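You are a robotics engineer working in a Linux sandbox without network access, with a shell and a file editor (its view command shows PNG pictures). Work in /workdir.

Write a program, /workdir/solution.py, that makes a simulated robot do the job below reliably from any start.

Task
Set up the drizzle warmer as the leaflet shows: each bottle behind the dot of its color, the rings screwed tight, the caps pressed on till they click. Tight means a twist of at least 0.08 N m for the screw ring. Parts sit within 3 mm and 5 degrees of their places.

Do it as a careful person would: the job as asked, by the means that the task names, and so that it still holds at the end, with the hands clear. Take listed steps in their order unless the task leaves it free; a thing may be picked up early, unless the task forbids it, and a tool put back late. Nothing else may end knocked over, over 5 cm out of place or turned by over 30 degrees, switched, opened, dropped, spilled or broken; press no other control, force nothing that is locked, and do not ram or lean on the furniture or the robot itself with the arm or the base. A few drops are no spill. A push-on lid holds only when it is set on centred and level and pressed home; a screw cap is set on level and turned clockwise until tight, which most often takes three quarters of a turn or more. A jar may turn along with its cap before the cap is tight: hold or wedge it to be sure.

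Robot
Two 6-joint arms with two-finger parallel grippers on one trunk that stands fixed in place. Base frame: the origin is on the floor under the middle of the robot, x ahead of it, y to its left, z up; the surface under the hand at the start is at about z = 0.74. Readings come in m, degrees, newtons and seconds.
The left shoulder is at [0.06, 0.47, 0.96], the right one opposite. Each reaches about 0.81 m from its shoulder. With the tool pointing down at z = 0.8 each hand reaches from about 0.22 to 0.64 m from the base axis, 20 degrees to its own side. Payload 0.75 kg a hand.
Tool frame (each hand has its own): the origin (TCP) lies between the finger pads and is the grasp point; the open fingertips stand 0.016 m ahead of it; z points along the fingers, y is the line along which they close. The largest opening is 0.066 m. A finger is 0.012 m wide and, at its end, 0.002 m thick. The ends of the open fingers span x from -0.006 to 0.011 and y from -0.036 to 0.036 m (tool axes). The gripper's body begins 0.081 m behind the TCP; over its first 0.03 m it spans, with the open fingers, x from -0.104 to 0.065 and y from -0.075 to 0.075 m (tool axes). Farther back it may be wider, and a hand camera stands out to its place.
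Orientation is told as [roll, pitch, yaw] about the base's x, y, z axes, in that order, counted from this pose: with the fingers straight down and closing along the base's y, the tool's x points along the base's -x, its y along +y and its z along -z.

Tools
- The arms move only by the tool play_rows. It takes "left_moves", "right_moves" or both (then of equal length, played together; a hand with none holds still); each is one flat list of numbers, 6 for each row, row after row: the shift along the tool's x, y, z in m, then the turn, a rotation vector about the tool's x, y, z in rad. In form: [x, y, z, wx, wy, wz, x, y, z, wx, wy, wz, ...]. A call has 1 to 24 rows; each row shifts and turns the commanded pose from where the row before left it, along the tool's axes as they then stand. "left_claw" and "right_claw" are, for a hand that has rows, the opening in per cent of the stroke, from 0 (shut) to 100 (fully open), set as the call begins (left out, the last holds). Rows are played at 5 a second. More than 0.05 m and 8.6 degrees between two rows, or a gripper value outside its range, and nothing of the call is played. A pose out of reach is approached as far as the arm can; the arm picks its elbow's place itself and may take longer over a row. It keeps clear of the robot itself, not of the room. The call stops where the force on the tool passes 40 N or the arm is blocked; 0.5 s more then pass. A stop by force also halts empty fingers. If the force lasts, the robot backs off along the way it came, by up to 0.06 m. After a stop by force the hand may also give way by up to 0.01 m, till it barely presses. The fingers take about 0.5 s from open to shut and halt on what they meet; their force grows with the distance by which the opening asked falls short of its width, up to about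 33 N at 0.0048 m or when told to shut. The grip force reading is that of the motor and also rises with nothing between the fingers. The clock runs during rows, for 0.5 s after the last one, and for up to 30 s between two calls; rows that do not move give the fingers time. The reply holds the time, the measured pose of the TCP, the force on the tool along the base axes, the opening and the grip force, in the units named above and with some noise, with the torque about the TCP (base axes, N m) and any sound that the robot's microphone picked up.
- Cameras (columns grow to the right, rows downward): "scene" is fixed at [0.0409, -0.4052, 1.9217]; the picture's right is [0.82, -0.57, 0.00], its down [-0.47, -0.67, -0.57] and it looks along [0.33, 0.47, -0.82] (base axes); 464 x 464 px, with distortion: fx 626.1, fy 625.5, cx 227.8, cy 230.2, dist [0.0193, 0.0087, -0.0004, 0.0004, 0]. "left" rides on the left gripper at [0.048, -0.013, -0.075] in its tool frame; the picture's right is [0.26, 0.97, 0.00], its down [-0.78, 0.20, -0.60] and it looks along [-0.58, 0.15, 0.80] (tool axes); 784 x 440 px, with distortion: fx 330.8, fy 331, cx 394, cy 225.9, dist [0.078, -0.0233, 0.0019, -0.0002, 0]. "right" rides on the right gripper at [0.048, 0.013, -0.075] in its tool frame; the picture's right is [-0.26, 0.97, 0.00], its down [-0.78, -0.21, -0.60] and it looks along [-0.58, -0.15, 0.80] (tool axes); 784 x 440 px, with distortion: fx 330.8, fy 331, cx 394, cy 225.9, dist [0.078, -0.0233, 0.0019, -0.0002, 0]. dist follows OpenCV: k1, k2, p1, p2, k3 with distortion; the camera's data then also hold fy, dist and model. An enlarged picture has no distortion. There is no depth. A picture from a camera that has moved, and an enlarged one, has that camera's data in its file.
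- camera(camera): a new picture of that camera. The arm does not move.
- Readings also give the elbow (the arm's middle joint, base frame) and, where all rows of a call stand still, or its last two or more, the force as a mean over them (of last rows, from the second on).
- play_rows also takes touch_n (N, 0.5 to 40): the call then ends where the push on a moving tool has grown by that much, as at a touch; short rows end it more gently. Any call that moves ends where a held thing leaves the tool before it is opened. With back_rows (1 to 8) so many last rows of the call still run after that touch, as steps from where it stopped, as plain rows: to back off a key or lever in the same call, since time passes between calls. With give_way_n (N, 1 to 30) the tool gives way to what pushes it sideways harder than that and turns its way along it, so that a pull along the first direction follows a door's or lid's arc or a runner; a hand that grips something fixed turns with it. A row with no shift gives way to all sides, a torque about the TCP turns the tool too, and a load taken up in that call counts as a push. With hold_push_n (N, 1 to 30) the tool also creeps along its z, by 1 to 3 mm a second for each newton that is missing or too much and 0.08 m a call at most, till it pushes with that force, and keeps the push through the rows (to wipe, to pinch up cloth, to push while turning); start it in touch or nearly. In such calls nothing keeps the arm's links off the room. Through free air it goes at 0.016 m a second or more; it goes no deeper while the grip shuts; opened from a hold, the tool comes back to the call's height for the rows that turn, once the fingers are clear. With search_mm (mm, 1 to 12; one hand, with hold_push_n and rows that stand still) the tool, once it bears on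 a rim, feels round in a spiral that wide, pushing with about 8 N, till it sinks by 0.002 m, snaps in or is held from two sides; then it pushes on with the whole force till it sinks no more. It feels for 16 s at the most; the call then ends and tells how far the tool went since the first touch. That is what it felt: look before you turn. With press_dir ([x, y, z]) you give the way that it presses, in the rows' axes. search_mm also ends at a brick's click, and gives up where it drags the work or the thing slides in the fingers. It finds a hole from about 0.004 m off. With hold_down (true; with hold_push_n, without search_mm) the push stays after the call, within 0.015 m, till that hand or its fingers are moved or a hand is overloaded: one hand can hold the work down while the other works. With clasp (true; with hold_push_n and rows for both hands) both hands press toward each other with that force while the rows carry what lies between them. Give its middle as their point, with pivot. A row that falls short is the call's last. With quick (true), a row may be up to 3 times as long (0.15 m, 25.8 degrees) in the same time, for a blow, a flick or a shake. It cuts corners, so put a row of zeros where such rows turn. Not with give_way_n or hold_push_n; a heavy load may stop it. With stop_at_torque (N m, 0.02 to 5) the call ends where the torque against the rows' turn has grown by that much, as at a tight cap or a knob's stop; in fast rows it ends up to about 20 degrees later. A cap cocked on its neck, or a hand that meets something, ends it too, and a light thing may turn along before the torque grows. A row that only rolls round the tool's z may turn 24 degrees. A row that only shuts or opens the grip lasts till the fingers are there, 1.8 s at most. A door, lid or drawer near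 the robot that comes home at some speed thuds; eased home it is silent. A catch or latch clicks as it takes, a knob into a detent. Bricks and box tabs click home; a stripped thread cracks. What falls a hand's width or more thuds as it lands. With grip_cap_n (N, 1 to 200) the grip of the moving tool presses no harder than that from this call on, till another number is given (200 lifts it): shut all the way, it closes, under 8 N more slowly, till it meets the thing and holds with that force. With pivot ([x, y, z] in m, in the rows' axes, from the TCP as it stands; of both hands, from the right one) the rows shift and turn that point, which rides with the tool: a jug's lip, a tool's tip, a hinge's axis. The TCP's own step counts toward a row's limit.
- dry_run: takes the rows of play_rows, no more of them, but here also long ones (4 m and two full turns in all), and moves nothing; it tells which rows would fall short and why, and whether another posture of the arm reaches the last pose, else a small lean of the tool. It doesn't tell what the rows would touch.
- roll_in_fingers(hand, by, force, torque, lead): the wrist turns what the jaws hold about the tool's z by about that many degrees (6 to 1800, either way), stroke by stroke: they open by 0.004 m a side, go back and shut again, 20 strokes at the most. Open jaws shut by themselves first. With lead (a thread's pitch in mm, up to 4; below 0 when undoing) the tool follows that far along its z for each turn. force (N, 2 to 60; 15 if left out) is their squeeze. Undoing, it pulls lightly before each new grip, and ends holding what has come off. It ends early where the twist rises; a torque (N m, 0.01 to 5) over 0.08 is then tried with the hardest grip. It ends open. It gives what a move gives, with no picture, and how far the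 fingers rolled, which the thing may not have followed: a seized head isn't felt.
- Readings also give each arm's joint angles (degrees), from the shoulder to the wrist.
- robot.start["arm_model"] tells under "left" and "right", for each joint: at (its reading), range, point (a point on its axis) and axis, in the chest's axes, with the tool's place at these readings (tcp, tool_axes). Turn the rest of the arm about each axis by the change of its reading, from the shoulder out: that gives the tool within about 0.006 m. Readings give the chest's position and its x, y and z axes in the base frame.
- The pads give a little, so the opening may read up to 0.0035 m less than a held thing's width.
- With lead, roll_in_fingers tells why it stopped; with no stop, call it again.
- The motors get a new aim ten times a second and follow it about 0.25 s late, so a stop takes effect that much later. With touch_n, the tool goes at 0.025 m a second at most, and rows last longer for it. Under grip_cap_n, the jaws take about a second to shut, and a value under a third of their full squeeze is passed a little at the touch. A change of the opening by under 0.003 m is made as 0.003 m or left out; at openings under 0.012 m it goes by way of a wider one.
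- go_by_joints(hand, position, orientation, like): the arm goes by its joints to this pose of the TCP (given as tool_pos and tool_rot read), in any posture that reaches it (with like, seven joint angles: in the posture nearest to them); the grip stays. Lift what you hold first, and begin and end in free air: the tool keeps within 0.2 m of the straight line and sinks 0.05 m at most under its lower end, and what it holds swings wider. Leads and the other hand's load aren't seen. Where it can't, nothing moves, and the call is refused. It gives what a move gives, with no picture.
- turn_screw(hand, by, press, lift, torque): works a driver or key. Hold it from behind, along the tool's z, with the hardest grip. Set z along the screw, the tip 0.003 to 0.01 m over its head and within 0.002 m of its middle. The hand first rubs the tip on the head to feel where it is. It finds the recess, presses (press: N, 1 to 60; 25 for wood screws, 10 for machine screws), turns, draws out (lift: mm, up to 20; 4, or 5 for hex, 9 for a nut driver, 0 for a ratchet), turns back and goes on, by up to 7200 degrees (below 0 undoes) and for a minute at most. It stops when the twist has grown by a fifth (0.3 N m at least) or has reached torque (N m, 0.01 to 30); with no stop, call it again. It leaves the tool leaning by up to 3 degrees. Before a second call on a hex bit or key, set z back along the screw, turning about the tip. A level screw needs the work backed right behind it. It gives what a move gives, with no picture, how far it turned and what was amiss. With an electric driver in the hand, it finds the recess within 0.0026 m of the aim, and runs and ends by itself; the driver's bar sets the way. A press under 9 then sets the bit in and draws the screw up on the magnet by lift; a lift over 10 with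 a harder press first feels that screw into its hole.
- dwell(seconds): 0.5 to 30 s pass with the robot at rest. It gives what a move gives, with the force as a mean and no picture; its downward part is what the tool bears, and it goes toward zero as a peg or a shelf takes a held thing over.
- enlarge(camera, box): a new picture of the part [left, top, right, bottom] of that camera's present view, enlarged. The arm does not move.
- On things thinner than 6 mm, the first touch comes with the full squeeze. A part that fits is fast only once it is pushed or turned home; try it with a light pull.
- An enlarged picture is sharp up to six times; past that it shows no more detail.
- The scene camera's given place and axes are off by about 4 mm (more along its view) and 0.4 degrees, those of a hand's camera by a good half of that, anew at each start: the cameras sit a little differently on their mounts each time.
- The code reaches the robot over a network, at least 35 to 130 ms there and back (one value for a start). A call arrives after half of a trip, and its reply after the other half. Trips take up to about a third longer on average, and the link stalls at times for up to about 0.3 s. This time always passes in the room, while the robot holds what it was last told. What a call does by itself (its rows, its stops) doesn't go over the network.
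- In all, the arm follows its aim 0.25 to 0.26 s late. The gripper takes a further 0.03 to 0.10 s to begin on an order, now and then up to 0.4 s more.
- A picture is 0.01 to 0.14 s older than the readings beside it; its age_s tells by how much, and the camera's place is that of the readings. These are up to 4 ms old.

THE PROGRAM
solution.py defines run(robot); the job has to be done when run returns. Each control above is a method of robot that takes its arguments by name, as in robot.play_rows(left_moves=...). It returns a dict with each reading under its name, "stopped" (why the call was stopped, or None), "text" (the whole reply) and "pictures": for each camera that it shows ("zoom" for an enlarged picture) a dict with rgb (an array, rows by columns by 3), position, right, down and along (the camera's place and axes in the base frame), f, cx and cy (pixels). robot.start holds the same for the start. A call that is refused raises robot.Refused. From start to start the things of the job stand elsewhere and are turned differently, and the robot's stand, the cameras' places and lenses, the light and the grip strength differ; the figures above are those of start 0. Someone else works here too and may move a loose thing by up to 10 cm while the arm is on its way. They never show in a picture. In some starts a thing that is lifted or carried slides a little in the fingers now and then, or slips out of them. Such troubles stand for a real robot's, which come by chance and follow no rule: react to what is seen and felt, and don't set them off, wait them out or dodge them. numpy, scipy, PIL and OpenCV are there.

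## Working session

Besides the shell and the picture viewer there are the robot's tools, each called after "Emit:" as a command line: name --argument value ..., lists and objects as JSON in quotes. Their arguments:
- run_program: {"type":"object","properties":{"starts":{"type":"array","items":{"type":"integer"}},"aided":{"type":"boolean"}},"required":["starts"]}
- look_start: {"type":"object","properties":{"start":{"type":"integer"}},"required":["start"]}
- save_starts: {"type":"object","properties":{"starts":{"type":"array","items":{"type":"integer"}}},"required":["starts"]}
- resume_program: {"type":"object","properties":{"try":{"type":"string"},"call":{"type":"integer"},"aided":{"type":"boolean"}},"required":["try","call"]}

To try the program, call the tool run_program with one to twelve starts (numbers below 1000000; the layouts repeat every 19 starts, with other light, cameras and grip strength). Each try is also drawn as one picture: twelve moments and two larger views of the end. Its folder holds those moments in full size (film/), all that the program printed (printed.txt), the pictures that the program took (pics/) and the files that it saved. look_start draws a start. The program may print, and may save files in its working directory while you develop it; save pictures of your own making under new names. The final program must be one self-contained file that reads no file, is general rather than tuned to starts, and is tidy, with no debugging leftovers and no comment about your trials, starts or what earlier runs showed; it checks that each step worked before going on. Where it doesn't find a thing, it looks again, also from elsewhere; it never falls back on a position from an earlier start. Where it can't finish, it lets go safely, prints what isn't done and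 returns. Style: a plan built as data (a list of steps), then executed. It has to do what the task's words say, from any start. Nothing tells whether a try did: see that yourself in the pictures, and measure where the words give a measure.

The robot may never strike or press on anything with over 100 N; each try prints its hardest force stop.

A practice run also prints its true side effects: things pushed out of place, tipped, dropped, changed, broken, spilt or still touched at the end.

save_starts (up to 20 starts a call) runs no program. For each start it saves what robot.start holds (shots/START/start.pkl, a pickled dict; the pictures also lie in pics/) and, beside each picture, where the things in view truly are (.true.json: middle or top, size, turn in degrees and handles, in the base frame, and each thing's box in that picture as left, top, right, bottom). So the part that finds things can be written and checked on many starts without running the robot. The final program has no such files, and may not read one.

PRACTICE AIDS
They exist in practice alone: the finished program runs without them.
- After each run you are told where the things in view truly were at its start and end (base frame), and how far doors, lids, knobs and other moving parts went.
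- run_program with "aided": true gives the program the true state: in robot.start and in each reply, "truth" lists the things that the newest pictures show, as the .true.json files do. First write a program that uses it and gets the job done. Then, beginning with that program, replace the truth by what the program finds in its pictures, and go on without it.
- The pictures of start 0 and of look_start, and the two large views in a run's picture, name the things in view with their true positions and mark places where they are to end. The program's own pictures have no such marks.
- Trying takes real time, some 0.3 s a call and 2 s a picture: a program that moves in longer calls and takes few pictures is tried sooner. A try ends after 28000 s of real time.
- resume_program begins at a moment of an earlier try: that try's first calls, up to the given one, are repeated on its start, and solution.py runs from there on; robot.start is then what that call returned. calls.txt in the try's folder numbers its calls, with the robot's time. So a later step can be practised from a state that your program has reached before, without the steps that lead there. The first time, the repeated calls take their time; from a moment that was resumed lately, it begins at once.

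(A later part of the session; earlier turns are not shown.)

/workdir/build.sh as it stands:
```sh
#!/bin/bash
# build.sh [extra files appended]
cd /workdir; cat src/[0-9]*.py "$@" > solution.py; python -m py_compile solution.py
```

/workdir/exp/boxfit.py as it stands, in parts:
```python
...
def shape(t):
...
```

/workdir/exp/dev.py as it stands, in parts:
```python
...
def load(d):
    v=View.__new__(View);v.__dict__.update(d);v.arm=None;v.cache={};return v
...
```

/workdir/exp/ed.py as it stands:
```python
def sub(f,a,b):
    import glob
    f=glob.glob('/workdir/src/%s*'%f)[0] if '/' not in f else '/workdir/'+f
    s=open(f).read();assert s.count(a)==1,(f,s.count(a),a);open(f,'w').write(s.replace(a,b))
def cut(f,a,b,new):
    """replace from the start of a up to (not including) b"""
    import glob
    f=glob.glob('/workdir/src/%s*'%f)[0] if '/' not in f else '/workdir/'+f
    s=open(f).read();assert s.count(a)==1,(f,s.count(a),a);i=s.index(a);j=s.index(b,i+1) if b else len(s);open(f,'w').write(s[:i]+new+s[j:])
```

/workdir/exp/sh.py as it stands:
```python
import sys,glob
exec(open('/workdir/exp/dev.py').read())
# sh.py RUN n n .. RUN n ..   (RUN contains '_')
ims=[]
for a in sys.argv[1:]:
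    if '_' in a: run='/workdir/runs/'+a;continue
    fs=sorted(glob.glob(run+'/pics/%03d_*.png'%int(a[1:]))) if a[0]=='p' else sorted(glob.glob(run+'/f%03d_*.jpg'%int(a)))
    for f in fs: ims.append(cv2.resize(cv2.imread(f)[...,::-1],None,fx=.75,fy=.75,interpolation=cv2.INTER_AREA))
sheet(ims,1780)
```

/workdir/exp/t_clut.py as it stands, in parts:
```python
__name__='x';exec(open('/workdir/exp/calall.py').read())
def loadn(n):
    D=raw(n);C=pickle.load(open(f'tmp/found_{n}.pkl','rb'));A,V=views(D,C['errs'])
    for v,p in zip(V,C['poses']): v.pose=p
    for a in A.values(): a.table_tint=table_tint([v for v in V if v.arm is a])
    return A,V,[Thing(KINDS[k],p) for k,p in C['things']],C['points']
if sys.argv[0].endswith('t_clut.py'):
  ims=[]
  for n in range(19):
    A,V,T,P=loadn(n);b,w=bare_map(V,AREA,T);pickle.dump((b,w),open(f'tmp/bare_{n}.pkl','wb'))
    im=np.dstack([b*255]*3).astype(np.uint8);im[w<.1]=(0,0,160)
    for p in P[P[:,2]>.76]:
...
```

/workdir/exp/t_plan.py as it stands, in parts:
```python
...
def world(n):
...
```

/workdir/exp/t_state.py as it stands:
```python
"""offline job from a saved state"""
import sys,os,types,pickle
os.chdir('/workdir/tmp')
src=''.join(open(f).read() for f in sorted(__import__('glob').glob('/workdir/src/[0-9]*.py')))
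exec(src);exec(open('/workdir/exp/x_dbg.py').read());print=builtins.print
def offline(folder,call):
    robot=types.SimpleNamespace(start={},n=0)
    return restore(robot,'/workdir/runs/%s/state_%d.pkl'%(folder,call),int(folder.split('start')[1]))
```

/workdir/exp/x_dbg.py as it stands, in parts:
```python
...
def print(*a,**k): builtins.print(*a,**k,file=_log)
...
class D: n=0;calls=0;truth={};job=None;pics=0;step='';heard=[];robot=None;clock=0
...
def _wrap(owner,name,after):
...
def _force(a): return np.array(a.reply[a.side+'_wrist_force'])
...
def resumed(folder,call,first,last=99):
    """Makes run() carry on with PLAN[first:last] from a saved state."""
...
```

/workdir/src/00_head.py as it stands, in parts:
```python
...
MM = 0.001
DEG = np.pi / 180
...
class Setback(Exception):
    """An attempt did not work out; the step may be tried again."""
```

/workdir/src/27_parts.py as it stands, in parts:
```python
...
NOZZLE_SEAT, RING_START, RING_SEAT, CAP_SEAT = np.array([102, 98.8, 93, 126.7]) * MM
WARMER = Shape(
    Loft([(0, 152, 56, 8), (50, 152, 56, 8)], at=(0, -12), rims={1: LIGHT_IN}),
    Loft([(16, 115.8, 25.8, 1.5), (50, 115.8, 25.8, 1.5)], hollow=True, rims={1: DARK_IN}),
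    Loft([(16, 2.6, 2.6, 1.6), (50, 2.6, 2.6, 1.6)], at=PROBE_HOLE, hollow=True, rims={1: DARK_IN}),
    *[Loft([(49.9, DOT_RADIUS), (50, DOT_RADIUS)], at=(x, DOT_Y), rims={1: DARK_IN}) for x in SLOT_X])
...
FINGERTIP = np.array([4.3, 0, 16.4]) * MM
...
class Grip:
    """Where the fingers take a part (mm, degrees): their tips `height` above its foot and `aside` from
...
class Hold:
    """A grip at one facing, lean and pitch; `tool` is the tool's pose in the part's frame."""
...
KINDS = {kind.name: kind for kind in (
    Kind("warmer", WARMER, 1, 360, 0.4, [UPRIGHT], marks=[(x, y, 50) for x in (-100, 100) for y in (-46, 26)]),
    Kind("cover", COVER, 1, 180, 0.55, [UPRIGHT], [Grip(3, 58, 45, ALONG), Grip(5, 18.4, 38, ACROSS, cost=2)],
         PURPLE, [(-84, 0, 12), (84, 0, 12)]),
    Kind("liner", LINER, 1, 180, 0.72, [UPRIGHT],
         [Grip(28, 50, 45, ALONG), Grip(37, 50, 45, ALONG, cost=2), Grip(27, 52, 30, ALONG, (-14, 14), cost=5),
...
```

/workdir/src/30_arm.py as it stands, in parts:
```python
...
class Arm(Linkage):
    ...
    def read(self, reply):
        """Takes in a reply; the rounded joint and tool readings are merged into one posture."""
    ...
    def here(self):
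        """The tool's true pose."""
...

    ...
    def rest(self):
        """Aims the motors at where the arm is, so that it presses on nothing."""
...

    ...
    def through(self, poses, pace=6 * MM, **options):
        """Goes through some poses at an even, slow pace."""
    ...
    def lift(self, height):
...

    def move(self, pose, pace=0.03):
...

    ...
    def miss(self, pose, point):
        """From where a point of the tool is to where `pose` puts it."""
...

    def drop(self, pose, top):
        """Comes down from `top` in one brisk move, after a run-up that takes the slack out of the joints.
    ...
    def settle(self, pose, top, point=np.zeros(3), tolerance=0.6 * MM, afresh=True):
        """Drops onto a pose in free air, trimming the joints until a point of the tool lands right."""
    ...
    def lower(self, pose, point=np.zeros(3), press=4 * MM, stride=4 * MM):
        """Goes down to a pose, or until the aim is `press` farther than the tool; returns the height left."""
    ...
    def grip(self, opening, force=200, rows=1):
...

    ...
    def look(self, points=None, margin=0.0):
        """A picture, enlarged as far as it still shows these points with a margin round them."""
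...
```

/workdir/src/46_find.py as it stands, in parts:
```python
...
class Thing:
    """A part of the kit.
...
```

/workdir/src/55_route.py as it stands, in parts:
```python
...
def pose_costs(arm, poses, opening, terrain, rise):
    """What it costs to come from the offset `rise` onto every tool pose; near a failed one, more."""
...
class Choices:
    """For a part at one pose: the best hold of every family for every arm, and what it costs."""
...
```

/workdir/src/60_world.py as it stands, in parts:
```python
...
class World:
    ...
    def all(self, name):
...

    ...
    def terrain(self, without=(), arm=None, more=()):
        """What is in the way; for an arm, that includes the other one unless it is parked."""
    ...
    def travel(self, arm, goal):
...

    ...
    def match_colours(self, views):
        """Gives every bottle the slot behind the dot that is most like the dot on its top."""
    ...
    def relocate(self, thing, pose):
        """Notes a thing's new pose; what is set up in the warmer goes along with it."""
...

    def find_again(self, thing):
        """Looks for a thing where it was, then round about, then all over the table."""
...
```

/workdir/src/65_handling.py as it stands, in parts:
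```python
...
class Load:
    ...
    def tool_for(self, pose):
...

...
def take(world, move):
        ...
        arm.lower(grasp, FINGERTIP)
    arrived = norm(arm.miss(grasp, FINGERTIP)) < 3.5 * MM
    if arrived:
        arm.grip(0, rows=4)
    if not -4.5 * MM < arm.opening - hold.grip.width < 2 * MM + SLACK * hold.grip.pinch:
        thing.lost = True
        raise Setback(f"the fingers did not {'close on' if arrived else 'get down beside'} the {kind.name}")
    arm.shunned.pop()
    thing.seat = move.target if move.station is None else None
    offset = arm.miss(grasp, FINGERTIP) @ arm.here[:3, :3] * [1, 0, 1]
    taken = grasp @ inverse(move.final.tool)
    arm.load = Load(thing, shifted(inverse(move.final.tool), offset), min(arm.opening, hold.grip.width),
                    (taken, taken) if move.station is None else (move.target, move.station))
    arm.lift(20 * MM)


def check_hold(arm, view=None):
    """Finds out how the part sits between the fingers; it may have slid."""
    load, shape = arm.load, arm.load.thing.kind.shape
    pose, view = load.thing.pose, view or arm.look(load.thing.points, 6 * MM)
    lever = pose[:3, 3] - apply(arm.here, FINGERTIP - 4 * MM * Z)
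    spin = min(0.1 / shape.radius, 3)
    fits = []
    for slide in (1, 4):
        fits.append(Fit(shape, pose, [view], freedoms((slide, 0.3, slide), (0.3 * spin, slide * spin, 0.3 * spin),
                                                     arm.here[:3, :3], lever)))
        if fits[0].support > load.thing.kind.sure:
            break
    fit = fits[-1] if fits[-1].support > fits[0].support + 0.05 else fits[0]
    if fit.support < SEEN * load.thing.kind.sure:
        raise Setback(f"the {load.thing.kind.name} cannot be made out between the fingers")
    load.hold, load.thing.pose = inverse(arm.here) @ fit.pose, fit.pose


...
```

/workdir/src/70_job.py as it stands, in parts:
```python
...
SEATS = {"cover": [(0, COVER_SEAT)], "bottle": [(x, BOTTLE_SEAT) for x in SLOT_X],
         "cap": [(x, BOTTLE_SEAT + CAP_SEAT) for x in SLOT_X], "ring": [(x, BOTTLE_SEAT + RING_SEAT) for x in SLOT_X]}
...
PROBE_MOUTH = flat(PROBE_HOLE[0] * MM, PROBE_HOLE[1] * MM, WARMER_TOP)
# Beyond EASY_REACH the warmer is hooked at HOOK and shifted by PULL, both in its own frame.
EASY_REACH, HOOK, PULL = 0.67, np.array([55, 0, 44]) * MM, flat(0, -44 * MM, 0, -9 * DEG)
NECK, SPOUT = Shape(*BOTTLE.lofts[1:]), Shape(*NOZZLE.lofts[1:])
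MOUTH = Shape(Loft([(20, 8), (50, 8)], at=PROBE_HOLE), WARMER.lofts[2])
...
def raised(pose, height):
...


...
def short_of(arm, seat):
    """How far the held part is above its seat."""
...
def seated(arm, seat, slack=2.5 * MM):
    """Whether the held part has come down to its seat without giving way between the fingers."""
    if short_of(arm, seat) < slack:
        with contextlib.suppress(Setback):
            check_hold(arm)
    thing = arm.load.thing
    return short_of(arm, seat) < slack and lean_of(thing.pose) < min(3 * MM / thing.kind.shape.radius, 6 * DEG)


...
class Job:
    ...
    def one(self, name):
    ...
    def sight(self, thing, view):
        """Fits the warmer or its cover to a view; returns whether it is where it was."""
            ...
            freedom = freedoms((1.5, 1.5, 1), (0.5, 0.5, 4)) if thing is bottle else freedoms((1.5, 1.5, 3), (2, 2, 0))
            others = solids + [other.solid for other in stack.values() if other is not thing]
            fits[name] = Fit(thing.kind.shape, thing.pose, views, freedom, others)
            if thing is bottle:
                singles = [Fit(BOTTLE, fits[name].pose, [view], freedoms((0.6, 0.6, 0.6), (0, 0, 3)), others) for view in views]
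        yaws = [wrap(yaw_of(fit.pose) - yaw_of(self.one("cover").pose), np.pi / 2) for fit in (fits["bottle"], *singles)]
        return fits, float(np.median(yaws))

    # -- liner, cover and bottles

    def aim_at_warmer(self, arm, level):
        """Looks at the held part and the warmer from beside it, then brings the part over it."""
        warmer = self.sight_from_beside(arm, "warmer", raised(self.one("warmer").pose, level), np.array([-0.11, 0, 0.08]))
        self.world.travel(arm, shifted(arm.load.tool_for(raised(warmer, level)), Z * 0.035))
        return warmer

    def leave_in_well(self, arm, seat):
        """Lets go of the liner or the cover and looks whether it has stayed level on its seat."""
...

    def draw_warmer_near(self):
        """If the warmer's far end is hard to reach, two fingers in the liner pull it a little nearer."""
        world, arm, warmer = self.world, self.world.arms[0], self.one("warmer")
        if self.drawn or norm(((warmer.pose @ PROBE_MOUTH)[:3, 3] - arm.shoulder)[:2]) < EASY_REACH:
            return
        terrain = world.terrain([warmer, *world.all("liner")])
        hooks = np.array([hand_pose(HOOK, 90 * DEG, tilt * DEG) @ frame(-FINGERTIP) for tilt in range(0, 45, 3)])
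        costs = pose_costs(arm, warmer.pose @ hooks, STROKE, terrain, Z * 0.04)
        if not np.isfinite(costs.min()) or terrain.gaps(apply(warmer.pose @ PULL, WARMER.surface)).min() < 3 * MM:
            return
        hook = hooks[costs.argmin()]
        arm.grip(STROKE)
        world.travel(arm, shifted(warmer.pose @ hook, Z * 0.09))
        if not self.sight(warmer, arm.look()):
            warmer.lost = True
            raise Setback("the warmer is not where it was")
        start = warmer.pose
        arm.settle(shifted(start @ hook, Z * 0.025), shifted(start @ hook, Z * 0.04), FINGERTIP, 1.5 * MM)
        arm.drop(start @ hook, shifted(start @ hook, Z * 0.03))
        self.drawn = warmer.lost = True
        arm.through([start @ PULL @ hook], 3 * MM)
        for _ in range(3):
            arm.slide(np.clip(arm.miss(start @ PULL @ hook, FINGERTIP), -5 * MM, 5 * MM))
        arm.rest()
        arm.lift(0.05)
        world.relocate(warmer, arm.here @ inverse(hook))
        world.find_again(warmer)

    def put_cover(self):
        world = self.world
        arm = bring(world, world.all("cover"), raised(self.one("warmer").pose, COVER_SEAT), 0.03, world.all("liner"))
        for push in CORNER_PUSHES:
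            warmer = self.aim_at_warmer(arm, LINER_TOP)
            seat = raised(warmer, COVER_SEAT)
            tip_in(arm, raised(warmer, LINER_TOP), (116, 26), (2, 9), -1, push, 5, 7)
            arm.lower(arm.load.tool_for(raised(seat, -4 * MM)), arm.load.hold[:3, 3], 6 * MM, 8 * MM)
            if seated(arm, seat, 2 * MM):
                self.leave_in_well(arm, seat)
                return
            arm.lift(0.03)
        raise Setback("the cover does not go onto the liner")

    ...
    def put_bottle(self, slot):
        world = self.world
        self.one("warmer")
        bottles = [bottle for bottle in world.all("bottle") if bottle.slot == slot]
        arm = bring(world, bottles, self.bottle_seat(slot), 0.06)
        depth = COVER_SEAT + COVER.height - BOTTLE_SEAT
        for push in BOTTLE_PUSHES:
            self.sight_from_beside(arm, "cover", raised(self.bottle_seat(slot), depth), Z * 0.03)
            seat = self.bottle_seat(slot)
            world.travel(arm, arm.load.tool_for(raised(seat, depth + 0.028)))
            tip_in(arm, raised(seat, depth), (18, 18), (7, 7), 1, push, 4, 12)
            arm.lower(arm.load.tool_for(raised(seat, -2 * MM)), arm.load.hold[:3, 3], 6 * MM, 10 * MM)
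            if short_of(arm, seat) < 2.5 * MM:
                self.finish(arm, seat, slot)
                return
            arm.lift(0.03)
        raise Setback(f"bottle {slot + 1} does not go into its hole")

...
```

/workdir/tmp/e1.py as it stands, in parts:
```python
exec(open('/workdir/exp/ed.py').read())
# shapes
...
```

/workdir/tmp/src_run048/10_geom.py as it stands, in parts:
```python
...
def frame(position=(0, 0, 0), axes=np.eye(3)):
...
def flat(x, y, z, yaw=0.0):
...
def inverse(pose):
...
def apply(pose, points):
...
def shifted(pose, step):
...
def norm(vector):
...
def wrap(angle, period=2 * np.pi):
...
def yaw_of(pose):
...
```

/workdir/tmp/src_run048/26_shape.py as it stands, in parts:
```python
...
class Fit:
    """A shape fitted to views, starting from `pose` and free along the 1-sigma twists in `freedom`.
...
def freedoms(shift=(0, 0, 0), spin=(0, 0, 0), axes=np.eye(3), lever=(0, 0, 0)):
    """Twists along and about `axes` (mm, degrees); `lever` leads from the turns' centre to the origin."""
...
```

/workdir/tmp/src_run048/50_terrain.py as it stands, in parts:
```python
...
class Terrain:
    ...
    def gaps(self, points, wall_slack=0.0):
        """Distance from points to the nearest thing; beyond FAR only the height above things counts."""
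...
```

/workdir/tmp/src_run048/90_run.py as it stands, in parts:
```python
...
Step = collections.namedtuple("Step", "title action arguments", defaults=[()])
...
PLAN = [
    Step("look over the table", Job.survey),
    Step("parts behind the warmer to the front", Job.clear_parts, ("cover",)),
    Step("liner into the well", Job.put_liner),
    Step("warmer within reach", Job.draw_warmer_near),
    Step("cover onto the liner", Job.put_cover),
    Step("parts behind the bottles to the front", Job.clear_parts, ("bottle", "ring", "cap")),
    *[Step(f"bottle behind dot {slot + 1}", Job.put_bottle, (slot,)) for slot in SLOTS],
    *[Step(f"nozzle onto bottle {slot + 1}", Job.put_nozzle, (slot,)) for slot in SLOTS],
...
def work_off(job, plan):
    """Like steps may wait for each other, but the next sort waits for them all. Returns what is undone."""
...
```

```bash
cd /workdir && cut -c1-170 runs/052_start2/log.txt | head -150
```

```text
== 2 liner into the well call 105 t 0 cpu 1 mem 105
    find liner [(0.31, 0)]
    f4 sightings liner sup 0.64 sh 0.99 d [-0.8 -0.2  0.1] [ 0.3  0.5  0.3]
    f5 sightings liner sup 0.00 sh 0.00 d [ 0.0  0.0  0.0] [ 0.0  0.0  0.0]
    f6 sightings liner sup 0.00 sh 0.00 d [ 0.0  0.0  0.0] [ 0.0  0.0  0.0]
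    f7 sightings liner sup 0.00 sh 0.00 d [ 0.0  0.0  0.0] [ 0.0  0.0  0.0]
    f8 sightings liner sup 0.00 sh 0.00 d [ 0.0  0.0  0.0] [ 0.0  0.0  0.0]
    f9 sightings liner sup 0.00 sh 0.00 d [ 0.0  0.0  0.0] [ 0.0  0.0  0.0]
    f10 sightings liner sup 0.00 sh 0.00 d [ 0.0  0.0  0.0] [ 0.0  0.0  0.0]
    f11 sightings liner sup 0.00 sh 0.00 d [ 0.0  0.0  0.0] [ 0.0  0.0  0.0]
  inspect liner [ 605.6  174.2  802.1] True [ 621.8  168.9  793.1] lean 12
  take liner left [ 621.8  168.9  793.1] lean 12 pitch -7 * cost 16.8 -> [ 451.3  208.8  740.0] call 117
    f12 take liner sup 0.90 sh 0.63 d [ 6.6 -2.4  2.1] [-2.0 -7.7  0.8]
    took 6.7 off [ 0.2  0.0 -0.4]
    f13 check_hold liner sup 0.35 sh 0.22 d [-0.5 -1.0 -2.4] [-1.2 -0.3  0.2]
    f14 check_hold liner sup 0.96 sh 0.23 d [ 1.5 -7.2 -2.2] [-10.2  -2.7   0.2]
  take liner left [ 451.3  208.8  762.8] lean 0 pitch 7 * cost 6.6 -> seat call 144
    f15 take liner sup 0.79 sh 0.65 d [ 0.8  1.4 -0.1] [ 0.0  0.0 -0.4]
    took 51.1 off [-0.8  0.0  0.1]
    f16 check_hold liner sup 0.50 sh 0.70 d [ 0.1  0.2 -2.1] [ 0.6 -0.1 -0.1]
    f17 check_hold liner sup 0.49 sh 0.71 d [ 0.1 -2.2 -2.9] [ 0.9 -0.2  0.1]
    f18 sight warmer sup 0.09 sh 0.38 d [-0.8  0.0 -0.0] [ 0.0  0.0 -0.0]
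    f19 check_hold liner sup 0.50 sh 0.70 d [-0.0 -0.1 -0.1] [-0.0  0.0 -0.0]
    f20 check_hold liner sup 0.50 sh 0.70 d [-0.1 -0.7 -0.1] [ 0.0  0.0  0.0]
    f21 sight warmer sup 0.11 sh 0.36 d [ 0.2 -0.4  0.0] [ 0.0  0.0 -0.1]
    f22 check_hold liner sup 0.50 sh 0.70 d [-0.1 -0.1  0.0] [-0.1  0.0 -0.1]
    f23 check_hold liner sup 0.51 sh 0.70 d [-0.0  0.0  0.0] [ 0.0 -0.0 -0.0]
    f24 sight warmer sup 0.04 sh 0.22 d [ 0.2 -0.1  0.0] [ 0.0  0.0  0.0]
liner into the well: the warmer is not where it was
    f25 check_hold liner sup 0.52 sh 0.70 d [ 0.0  0.5 -0.1] [ 0.3  0.1  0.2]
    f26 check_hold liner sup 0.51 sh 0.69 d [-0.4  1.5  0.1] [ 0.3  0.1  0.1]
== 2 liner into the well call 178 t 224 cpu 5 mem 261
    find warmer [(0.85, 0)]
  inspect warmer [ 618.1  172.5  765.0] True [ 588.7  188.6  765.0] lean 0
  take liner left [ 452.1  210.1  762.7] lean 0 pitch 15  cost 1.8 -> seat call 187
    f27 take liner sup 0.86 sh 0.65 d [ 1.9  0.5 -0.1] [ 0.0 -0.0 -0.3]
    took 49.6 off [ 0.6  0.0 -0.2]
    f28 check_hold liner sup 0.97 sh 0.70 d [ 0.0 -0.5 -0.2] [ 0.2  0.1  0.1]
    f29 sight warmer sup 0.95 sh 0.44 d [-0.3 -0.0  0.0] [ 0.0  0.0  0.1]
    tip_in [ -1.1  -0.3 -14.5] [ 0.3 -0.0 -0.2] F [-22.6   8.8  -0.6]
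    lower miss [ 0.2  0.1  0.3] F [-14.3   5.0   1.6]
    f30 check_hold liner sup 0.98 sh 0.70 d [-0.1  0.4 -3.3] [ 1.2  0.1  0.1]
    f31 check_hold liner sup 0.99 sh 0.70 d [ 0.0  0.1 -0.1] [ 0.1 -0.0  0.0]
    f32 sight warmer sup 0.98 sh 0.32 d [ 0.3 -0.1  0.1] [ 0.0  0.0 -0.0]
    settle left [ 0.6  0.0  0.9]
    tip_in [ -2.3   0.5 -16.3] [ 0.6  0.3 -0.3] F [-24.4   9.0  -0.3]
    lower miss [ 0.9  0.6  0.6] F [-2.7  1.6  6.9]
    f33 check_hold liner sup 0.97 sh 0.70 d [-0.0 -0.1 -0.9] [-0.0 -0.0  0.0]
    f34 leave_in_well liner sup 0.95 sh 0.64 d [-0.6 -1.0  0.8] [ 0.8  0.0 -0.1]
== 3 warmer within reach call 247 t 296 cpu 9 mem 287
    f35 sight warmer sup 0.76 sh 0.44 d [-1.1 -0.4  0.1] [ 0.0  0.0 -0.2]
    find warmer [(0.69, 0)]
  inspect warmer [ 562.1  197.7  765.0] True [ 576.3  186.9  764.9] lean 0
== 4 cover onto the liner call 275 t 333 cpu 12 mem 299
  take cover left [ 355.8  218.1  746.5] lean 0 pitch 7  cost 2.0 -> seat call 275
    f36 take cover sup 0.88 sh 0.66 d [ 0.2  0.2 -0.4] [ 0.0  0.0 -0.1]
    took 57.3 off [-0.3  0.0 -0.2]
    f37 check_hold cover sup 0.89 sh 0.68 d [ 0.1  0.0 -0.4] [-0.2  0.0 -0.1]
    f38 sight warmer sup 0.80 sh 0.30 d [-1.5  0.1 -0.0] [ 0.0  0.0  0.0]
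    tip_in [ 0.6 -0.2 -6.5] [ 0.1 -0.1 -0.2] F [ 28.8 -13.8  -3.7]
    lower miss [-0.9  0.1 -4.3] F [ 23.6 -11.9   0.2]
    f39 check_hold cover sup 0.86 sh 0.68 d [ 0.0 -0.1 -0.0] [-0.1  0.0 -0.1]
    f40 leave_in_well cover sup 0.86 sh 0.67 d [ 0.9 -0.3 -0.1] [-0.0  0.1 -0.1]
== 5 parts behind the bottles to the front call 316 t 375 cpu 14 mem 284
== 6 bottle behind dot 1 call 316 t 375 cpu 16 mem 283
  take bottle left [ 506.7  405.6  795.1] lean 0 pitch 7  cost 0.2 -> seat call 316
    f41 take bottle sup 0.63 sh 1.00 d [-0.6  0.6 -0.1] [ 0.0  0.0 -1.2]
    took 22.2 off [-0.6  0.0 -0.0]
    f42 check_hold bottle sup 0.78 sh 0.92 d [ 0.8  0.2 -0.3] [ 0.0 -0.5  0.6]
    f43 sight cover sup 0.85 sh 0.82 d [ 0.6 -0.1 -0.0] [ 0.0  0.0  0.0]
    tip_in [ -0.3   0.5 -13.9] [ 0.2  0.2  0.2] F [-8.6  3.8  0.6]
    lower miss [-4.5  2.0 -1.4] F [ 4.6 -1.6  9.6]
== 7 bottle behind dot 2 call 351 t 414 cpu 17 mem 268
  take bottle left [ 410.4  410.4  795.0] lean 0 pitch 7  cost 0.3 -> seat call 351
    f44 take bottle sup 0.71 sh 1.00 d [ 0.2  0.3 -0.1] [ 0.0  0.0  1.7]
    took 22.6 off [ 0.8  0.0  0.2]
    f45 check_hold bottle sup 0.73 sh 0.94 d [ 0.6 -0.7 -0.1] [-0.4 -0.2 -0.0]
    f46 sight cover sup 0.73 sh 0.56 d [ 3.2 -1.7  0.2] [ 0.0  0.0 -0.5]
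    tip_in [ -2.4   3.1 -15.0] [ 0.4  0.6  0.3] F [-19.2   9.7  -2.6]
    lower miss [-3.1  1.7 -2.4] F [11.3 -5.3 11.8]
== 8 bottle behind dot 3 call 385 t 453 cpu 18 mem 256
  take bottle left [ 451.1  472.4  795.0] lean 0 pitch 15  cost 1.0 -> seat call 385
    f47 take bottle sup 0.70 sh 0.87 d [-0.1  0.3 -0.0] [ 0.0  0.0 -1.8]
    took 22.6 off [-0.1  0.0 -0.1]
    f48 check_hold bottle sup 0.74 sh 0.93 d [ 1.8  0.5 -0.2] [ 0.3 -0.8  0.2]
    f49 sight cover sup 0.75 sh 0.35 d [-1.4  0.7 -0.1] [ 0.0  0.0  0.5]
    tip_in [ -2.3   2.5 -15.6] [ 0.5  0.4  0.0] F [-18.3  11.2  -3.2]
    lower miss [-3.1  1.4 -2.1] F [ 0.7 -0.6  8.4]
== 9 bottle behind dot 4 call 422 t 494 cpu 19 mem 253
  take bottle left [ 331.6  393.8  795.0] lean 0 pitch 22  cost 2.6 -> seat call 422
    f50 take bottle sup 0.63 sh 0.76 d [ 0.4  0.1 -0.2] [ 0.0  0.0 -1.4]
    took 22.2 off [-0.8  0.0 -0.3]
    f51 check_hold bottle sup 0.77 sh 0.87 d [ 0.8  0.1 -0.1] [-0.1 -0.6  0.5]
    f52 sight cover sup 0.82 sh 0.30 d [ 0.8 -0.6 -0.1] [ 0.0  0.0 -0.3]
    tip_in [ -2.3   2.4 -16.6] [ 0.6  0.3 -0.0] F [-19.3  12.0  -1.1]
    lower miss [ -1.8   0.8 -18.1] F [ 1.7 -2.0  4.0]
    f53 check_hold bottle sup 0.79 sh 0.86 d [-0.8  0.7 -0.0] [ 0.4  0.5  0.1]
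    f54 sight cover sup 0.85 sh 0.31 d [ 0.3  0.0 -0.1] [ 0.0  0.0  0.1]
    tip_in [  0.4   1.3 -15.2] [ 0.3  0.1  0.1] F [-10.0   6.3   0.0]
    lower miss [ -3.2   1.7 -19.7] F [ 1.5 -1.0  3.8]
    f55 check_hold bottle sup 0.78 sh 0.85 d [-2.1  1.2 -3.0] [ 0.5  1.0 -0.4]
    f56 sight cover sup 0.84 sh 0.30 d [-0.1  0.3 -0.1] [ 0.0  0.0  0.0]
    tip_in [ -1.0   2.2 -15.8] [ 0.5  0.4  0.1] F [-20.4  12.5  -3.3]
    lower miss [ -1.3   0.8 -18.7] F [ 2.6 -1.5  4.7]
    f57 check_hold bottle sup 0.80 sh 0.85 d [-0.6  0.4 -0.2] [ 0.3  0.4 -0.3]
    f58 sight cover sup 0.87 sh 0.29 d [-0.7  0.3 -0.1] [ 0.0  0.0 -0.4]
    tip_in [  0.1   2.7 -13.1] [ 0.4 -0.0  0.1] F [ 1.5 -0.5  4.2]
    lower miss [-2.5  0.9 -1.9] F [ 7.2 -3.4 10.3]
calls 528 clock 607.6 real 521
```

View /workdir/runs/052_start2/film.png

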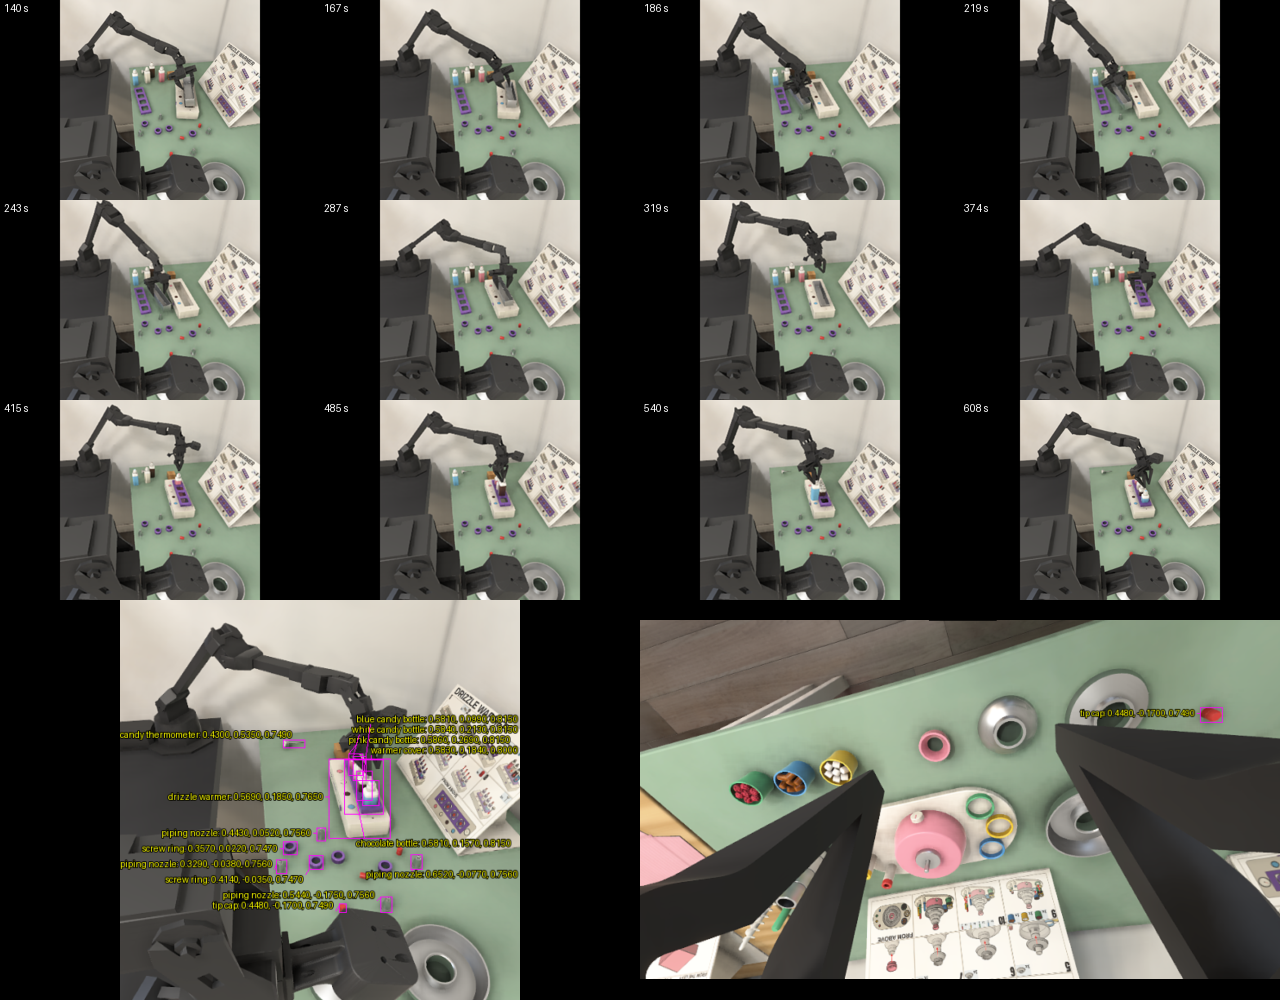

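```bash
cd /workdir && python exp/sh.py 052_start2 12 13 14 16 17 18 30 34 35; sed -n '117,135p' runs/052_start2/calls.txt | cut -c1-220
```

```text
117 160.4 s enlarge
118 163.4 s play_rows
119 164.7 s go_by_joints
120 164.8 s camera
121 166.0 s go_by_joints
122 166.9 s go_by_joints
123 167.8 s go_by_joints
124 168.7 s go_by_joints
125 169.5 s go_by_joints
126 170.4 s go_by_joints
127 171.2 s go_by_joints
128 172.1 s go_by_joints
129 173.0 s go_by_joints
130 174.6 s play_rows
131 175.8 s play_rows
132 177.5 s play_rows
133 178.9 s go_by_joints
134 180.8 s play_rows
135 180.9 s camera
```

View /workdir/tmp/m1.png

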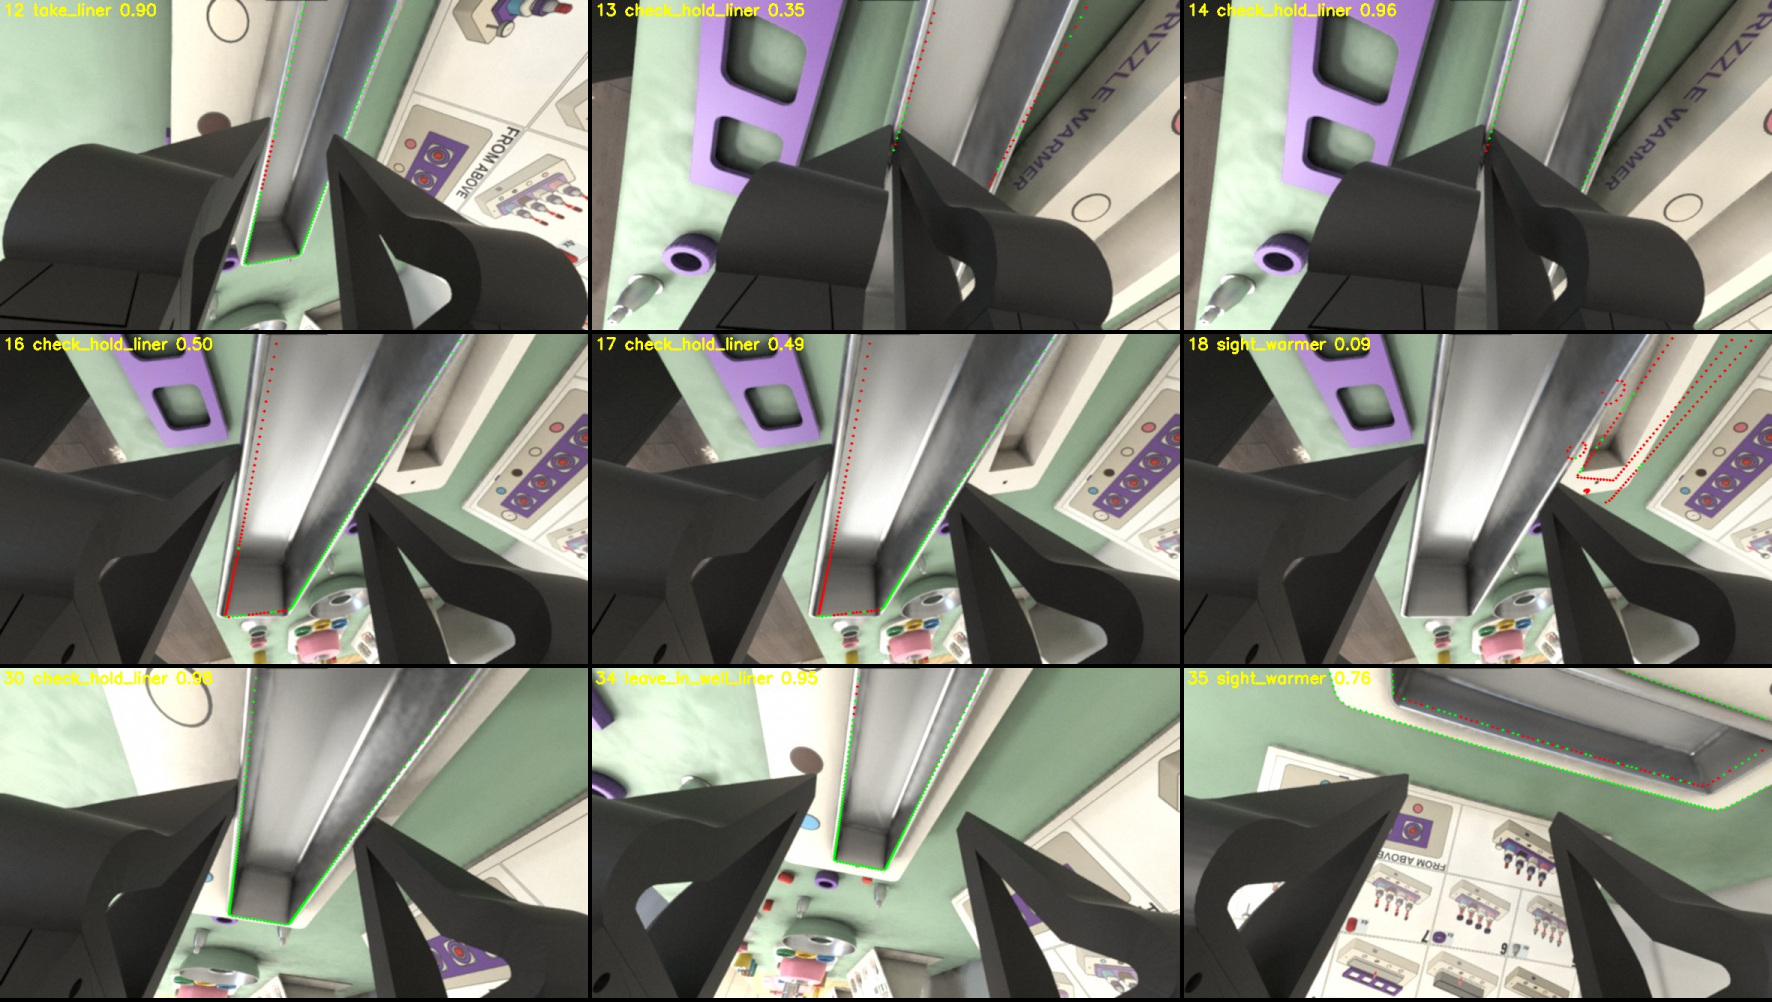

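```bash
cd /workdir && grep -n "^==" runs/048_start15/log.txt | head -8; sed -n '/== 3/,/== 4/p' runs/048_start15/log.txt | cut -c1-150; cat > /tmp/a.py <<'EOF'
exec(open('/workdir/exp/t_clut.py').read())
exec(open('/workdir/exp/t_plan.py').read().split("if sys.argv[0]")[0])
for n in (15,2,13,1):
  W,V=world(n);W.match_colours(V);W0=W.all('warmer')[0].pose
  print(n,W0[:2,3]/MM,'%.0f'%(yaw_of(W0)/DEG),'liner at',apply(inverse(W0),W.all('liner')[0].middle)/MM,'%.0f'%(wrap(yaw_of(W.all('liner')[0].pose)-yaw_of(W0),np.pi)/DEG))
  for dy,tw in ((0,0),(10,0),(20,0),(20,-5),(30,0),(30,-5),(20,-12),(10,-12)):
    Wp=W0@flat(0,-dy*MM,0,tw*DEG);W.relocate(W.all('warmer')[0],Wp);wm=W.all('warmer')
    gap=W.terrain(wm).gaps(apply(Wp,WARMER.surface)).min();gap2=W.terrain(wm+W.all('liner')).gaps(apply(Wp,WARMER.surface)).min()
    k=KINDS['liner'];c=Choices(W.arms,k,raised(Wp,.028),W.terrain(wm+W.all('liner')),.04).cost[0]
    later=[Thing(KINDS[name], Wp @ flat(x * MM, 0, level)) for name in ('cover','bottle','ring','cap') for x, level in SEATS[name]]
    T=W.terrain(W.all('liner')+W.all('cover')+W.all('bottle'),more=later)
    k=KINDS['thermometer'];ct=Choices(W.arms,k,raised(Wp@PROBE_MOUTH,-.034),T,.045).cost
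    p=np.array([k.holds[f].pitch for f in k.families[:,0]])/DEG
    k2=KINDS['cap'];cb=Choices(W.arms,k2,Wp@flat(.084,0,.02+CAP_SEAT),W.terrain(),.045).cost[0];p2=np.array([k2.holds[f].pitch for f in k2.families[:,0]])/DEG
    print('  ',dy,tw,'d %.3f'%norm(((Wp @ PROBE_MOUTH)[:3, 3] - W.arms[0].shoulder)[:2]),'gap %.0f %.0f'%(gap/MM,gap2/MM),'liner straight %.1f'%c[:13].min(),'therm L %.1f@%.0f R %.1f@%.0f'%(ct[0].min(),p[ct[0].argmin()],ct[1].min(),p[ct[1].argmin()]),'cap least pitch %.0f'%abs(p2[cb<5]).min(initial=99))
EOF
python /tmp/a.py
```

```text
1:== 0 look over the table call 0 t 0 cpu 1 mem 110
10:== 1 parts behind the warmer to the front call 138 t 170 cpu 49 mem 519
11:== 2 liner into the well call 138 t 170 cpu 50 mem 292
24:== 3 warmer within reach call 198 t 238 cpu 51 mem 283
28:== 4 cover onto the liner call 226 t 273 cpu 53 mem 359
37:== 5 parts behind the bottles to the front call 255 t 305 cpu 54 mem 318
38:== 6 bottle behind dot 1 call 255 t 305 cpu 55 mem 307
46:== 7 bottle behind dot 2 call 291 t 342 cpu 56 mem 293
== 3 warmer within reach call 198 t 238 cpu 51 mem 283
    f7 sight_warmer warmer sup 0.72 sh 0.31 d [ 1.2  0.9  0.1] [ 0.0  0.0  0.1]
    find warmer [(0.75, 0)]
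  inspect warmer [ 593.2  186.3  825.8] True [ 630.2  195.7  764.8] lean 0
== 4 cover onto the liner call 226 t 273 cpu 53 mem 359
15 [ 635.53  195.10] -81 liner at [  46.81 -166.26   22.98] 1
   0 0 d 0.723 gap 22 22 liner straight 2.4 therm L inf@-128 R inf@-128 cap least pitch 38
   10 0 d 0.716 gap 298 298 liner straight 1.8 therm L inf@-128 R inf@-128 cap least pitch 30
   20 0 d 0.709 gap 22 22 liner straight 1.5 therm L inf@-128 R inf@-128 cap least pitch 30
   20 -5 d 0.700 gap 22 22 liner straight 1.8 therm L 7.5@-52 R inf@-128 cap least pitch 30
   30 0 d 0.702 gap 15 15 liner straight 1.1 therm L 9.4@52 R inf@-128 cap least pitch 30
   30 -5 d 0.693 gap 22 22 liner straight 1.4 therm L 7.1@52 R 7.2@-52 cap least pitch 30
   20 -12 d 0.687 gap 15 301 liner straight 2.6 therm L 5.6@45 R 5.3@52 cap least pitch 30
   10 -12 d 0.694 gap 22 299 liner straight 3.7 therm L 6.0@52 R inf@-128 cap least pitch 30
2 [ 617.58  171.88] -103 liner at [  -2.92 -154.48   22.91] 10
   0 0 d 0.680 gap 320 320 liner straight inf therm L 3.6@-45 R 3.3@45 cap least pitch 30
   10 0 d 0.671 gap 22 318 liner straight inf therm L 3.8@52 R 2.8@45 cap least pitch 22
   20 0 d 0.663 gap 15 316 liner straight 3.6 therm L 3.5@45 R 2.5@45 cap least pitch 22
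   20 -5 d 0.652 gap 10 314 liner straight inf therm L 2.5@38 R 2.4@45 cap least pitch 22
   30 0 d 0.654 gap 10 313 liner straight 2.3 therm L 3.1@-38 R 2.4@45 cap least pitch 22
   30 -5 d 0.643 gap 2 22 liner straight 3.5 therm L 2.3@38 R 2.3@45 cap least pitch 15
   20 -12 d 0.636 gap 0 22 liner straight inf therm L 1.9@30 R 2.3@45 cap least pitch 15
   10 -12 d 0.645 gap 6 22 liner straight inf therm L 2.2@38 R 2.3@45 cap least pitch 22
13 [ 586.92  198.63] -92 liner at [  24.27 -116.67   22.86] 2
   0 0 d 0.661 gap 15 15 liner straight 1.0 therm L 3.5@45 R 3.9@52 cap least pitch 22
   10 0 d 0.653 gap 6 15 liner straight 0.7 therm L 3.9@-52 R 3.6@52 cap least pitch 15
   20 0 d 0.645 gap 0 15 liner straight 0.5 therm L 3.8@-52 R 3.1@45 cap least pitch 15
   20 -5 d 0.635 gap 0 22 liner straight 0.6 therm L 2.6@38 R 2.6@45 cap least pitch 15
   30 0 d 0.637 gap 0 15 liner straight 0.4 therm L 3.0@45 R 2.6@45 cap least pitch 15
   30 -5 d 0.627 gap 0 22 liner straight 0.5 therm L 2.4@-30 R 2.3@45 cap least pitch 15
   20 -12 d 0.620 gap 0 22 liner straight 0.7 therm L 2.0@30 R 2.3@45 cap least pitch 15
   10 -12 d 0.628 gap 0 22 liner straight 1.1 therm L 2.3@30 R 2.5@45 cap least pitch 15
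1 [ 522.95  148.18] -88 liner at [ -14.04 -150.56   23.03] -8
   0 0 d 0.653 gap 22 22 liner straight 0.3 therm L 5.2@45 R 1.1@30 cap least pitch 15
   10 0 d 0.647 gap 22 22 liner straight 0.3 therm L 4.4@52 R 0.9@30 cap least pitch 15
   20 0 d 0.640 gap 15 22 liner straight 0.2 therm L 4.5@-38 R 0.8@30 cap least pitch 15
   20 -5 d 0.631 gap 22 22 liner straight 0.3 therm L 3.2@-45 R 0.8@30 cap least pitch 7
   30 0 d 0.633 gap 10 22 liner straight 0.2 therm L 3.8@-45 R 0.8@30 cap least pitch 7
   30 -5 d 0.625 gap 15 22 liner straight 0.2 therm L 2.7@-38 R 0.6@22 cap least pitch 7
   20 -12 d 0.619 gap 15 15 liner straight 0.3 therm L 2.6@-38 R 0.6@22 cap least pitch 7
   10 -12 d 0.625 gap 15 15 liner straight 0.3 therm L 2.7@-38 R 0.8@30 cap least pitch 7
```

```bash
cd /workdir && python - <<'EOF'
exec(open('exp/ed.py').read())
sub('70','''# Beyond EASY_REACH the warmer is hooked at HOOK and shifted by PULL, both in its own frame.
EASY_REACH, HOOK, PULL = 0.67, np.array([55, 0, 44]) * MM, flat(0, -44 * MM, 0, -9 * DEG)
''','''# Beyond EASY_REACH the warmer is drawn nearer: how far (mm), turning by how much (degrees), taken where (mm).
EASY_REACH, PULLS = 0.67, [(33, -10, 46), (33, -5, 23), (30, 0, 0), (20, -5, 38), (20, 0, 0)]
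BACK_WALL = Grip(34, 23, 0, aside=35)
''')
cut('70','    def draw_warmer_near(self):','    def put_cover(self):','')
sub('70','''    # -- liner, cover and bottles
''','''    # -- warmer, liner, cover and bottles

    def plan_pull(self, arm, warmer):
        """The tool's pose on the warmer and the warmer's motion for the best pull that there is room for."""
        terrain = self.world.terrain([warmer])
        holds = np.array([Hold(BACK_WALL, 0, lean, 0).tool for lean in range(0, 40, 3)])
        for far, turned, along in PULLS:
            pull, tools = flat(0, -far * MM, 0, turned * DEG), frame(X * along * MM) @ holds
            costs = sum(pose_costs(arm, pose @ tools, BACK_WALL.opening, terrain, Z * 0.04)
                        for pose in (warmer.pose, warmer.pose @ pull))
            if np.isfinite(costs.min()) and terrain.gaps(apply(warmer.pose @ pull, WARMER.surface)).min() > 6 * MM:
                return tools[costs.argmin()], pull
        return None, None

    def draw_warmer_near(self):
        """If the warmer's far end is hard to reach, it is drawn a little nearer by the wall behind its well."""
        world, arm, warmer = self.world, self.world.arms[0], self.one("warmer")
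        if self.drawn or norm(((warmer.pose @ PROBE_MOUTH)[:3, 3] - arm.shoulder)[:2]) < EASY_REACH:
            return
        tool, pull = self.plan_pull(arm, warmer)
        if tool is None:
            return
        arm.grip(BACK_WALL.opening)
        world.travel(arm, shifted(warmer.pose @ tool, Z * 0.07))
        if not self.sight(warmer, arm.look()):
            warmer.lost = True
            raise Setback("the warmer is not where it was")
        grasp, goal = warmer.pose @ tool, warmer.pose @ pull @ tool
        arm.settle(shifted(grasp, Z * 0.035), shifted(grasp, Z * 0.05), FINGERTIP, 1.5 * MM)
        arm.drop(grasp, shifted(grasp, Z * 0.035))
        arm.grip(0, rows=4)
        self.drawn = warmer.lost = True
        arm.through([goal], 3 * MM)
        for _ in range(4):
            arm.slide(np.clip(arm.miss(goal, FINGERTIP), -5 * MM, 5 * MM))
        arm.rest()
        world.relocate(warmer, shifted(warmer.pose @ pull, -arm.miss(goal, FINGERTIP) * [1, 1, 0]))
        arm.grip(BACK_WALL.opening, rows=2)
        arm.lift(0.06)
        world.find_again(warmer)
''')
sub('90','''    Step("parts behind the warmer to the front", Job.clear_parts, ("cover",)),
    Step("liner into the well", Job.put_liner),
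    Step("warmer within reach", Job.draw_warmer_near),
''','''    Step("warmer within reach", Job.draw_warmer_near),
    Step("parts behind the warmer to the front", Job.clear_parts, ("cover",)),
    Step("liner into the well", Job.put_liner),
''')
# seated lean, bottle lowering, rescue lift, roll freedom
sub('70','min(3 * MM / thing.kind.shape.radius, 6 * DEG)','min((slack + MM) / thing.kind.shape.radius, 6 * DEG)')
sub('70','''            arm.lower(arm.load.tool_for(raised(seat, -2 * MM)), arm.load.hold[:3, 3], 6 * MM, 10 * MM)
            if short_of(arm, seat) < 2.5 * MM:''','''            if short_of(arm, seat) < depth - 7 * MM:
                arm.lower(arm.load.tool_for(raised(seat, 4 * MM)), arm.load.hold[:3, 3], 14 * MM, 10 * MM)
            arm.lower(arm.load.tool_for(raised(seat, -2 * MM)), arm.load.hold[:3, 3], 6 * MM, 6 * MM)
            if short_of(arm, seat) < 2.5 * MM:''')
sub('65','''    thing.seat = move.target if move.station is None else None
''','''    thing.seat, astray = move.target if move.station is None else None, not thing.at_rest
''')
sub('65','''    arm.lift(20 * MM)


def check_hold''','''    arm.lift(60 * MM if astray else 20 * MM)
    if astray:
        with contextlib.suppress(Setback):
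            check_hold(arm)


def check_hold''')
sub('65','''    fits = []
    for slide in (1, 4):
        fits.append(Fit(shape, pose, [view], freedoms((slide, 0.3, slide), (0.3 * spin, slide * spin, 0.3 * spin),
                                                     arm.here[:3, :3], lever)))
''','''    askew, fits = shape.long * abs(load.hold[1, 2]) / DEG, []
    for slide in (1, 4):
        spins = 0.3 * spin + 0.08 * slide * askew, slide * spin, 0.3 * spin
        fits.append(Fit(shape, pose, [view], freedoms((slide, 0.3, slide), spins, arm.here[:3, :3], lever)))
''')
EOF
cat > /tmp/a.py <<'EOF'
exec(open('/workdir/exp/t_state.py').read())
for f,c in (('048_start15',138),('048_start2',72)):
    job=offline(f,c);w=job.world;W=w.all('warmer')[0];a=w.arms[0]
    t,p=job.plan_pull(a,W);print(t,p)
    for s in(1,-1): print(apply(t,FINGERTIP+s*Y*BACK_WALL.opening/2)/MM)
EOF
python /tmp/a.py; grep -n "def hand_pose" -A6 src/10_geom.py
```

```text
[[-1.0  0.0  0.0  0.1]
 [ 0.0  0.8  0.6  0.0]
 [ 0.0  0.6 -0.8  0.0]
 [ 0.0  0.0  0.0  1.0]] [[ 1.0  0.2  0.0  0.0]
 [-0.2  1.0  0.0 -0.0]
 [ 0.0  0.0  1.0  0.0]
 [ 0.0  0.0  0.0  1.0]]
[ 46.0  49.9  45.5]
[ 46.0  22.7  23.4]
[[-1.0  0.0  0.0  0.0]
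 [ 0.0  0.9  0.5  0.0]
 [ 0.0  0.5 -0.9  0.0]
 [ 0.0  0.0  0.0  1.0]] [[ 1.0  0.0  0.0  0.0]
 [ 0.0  1.0  0.0 -0.0]
 [ 0.0  0.0  1.0  0.0]
 [ 0.0  0.0  0.0  1.0]]
[  0.0  51.2  43.0]
[  0.0  20.8  25.5]
80:def hand_pose(position, yaw, tilt=0.0):
81-    """Tool pose that faces `yaw` and points `tilt` forward of straight down."""
82-    return frame(position, turn(Z * yaw) @ turn(-Y * tilt) @ DOWN)
83-
84-
```

```bash
cd /workdir && grep -n "BACK_WALL = " src/70_job.py && sed -i 's/BACK_WALL = Grip(34, 23/BACK_WALL = Grip(32, 23/' src/70_job.py && cat > exp/x_r.py <<'EOF'
def _tell(r,a,*x,**k):
    if D.tell:
        a.look();print('     tip',apply(a.here,FINGERTIP)/MM,'open %.1f'%(a.opening/MM),'F',_force(a),[(t['centre'],t['yaw'],t['tilt']) for t in D.truth if t['name']=='drizzle warmer'])
D.tell=False
for n in('through','slide','grip','rest','lift'): _wrap(Arm,n,_tell)
def test(job):
    D.tell=True;work_off(job,PLAN[1:2]);D.tell=False
    work_off(job,PLAN[2:])
D.more=1700
resumed('048_start15',138,test)
EOF
./build.sh exp/x_dbg.py exp/x_r.py
```

```text
11:BACK_WALL = Grip(34, 23, 0, aside=35)
```

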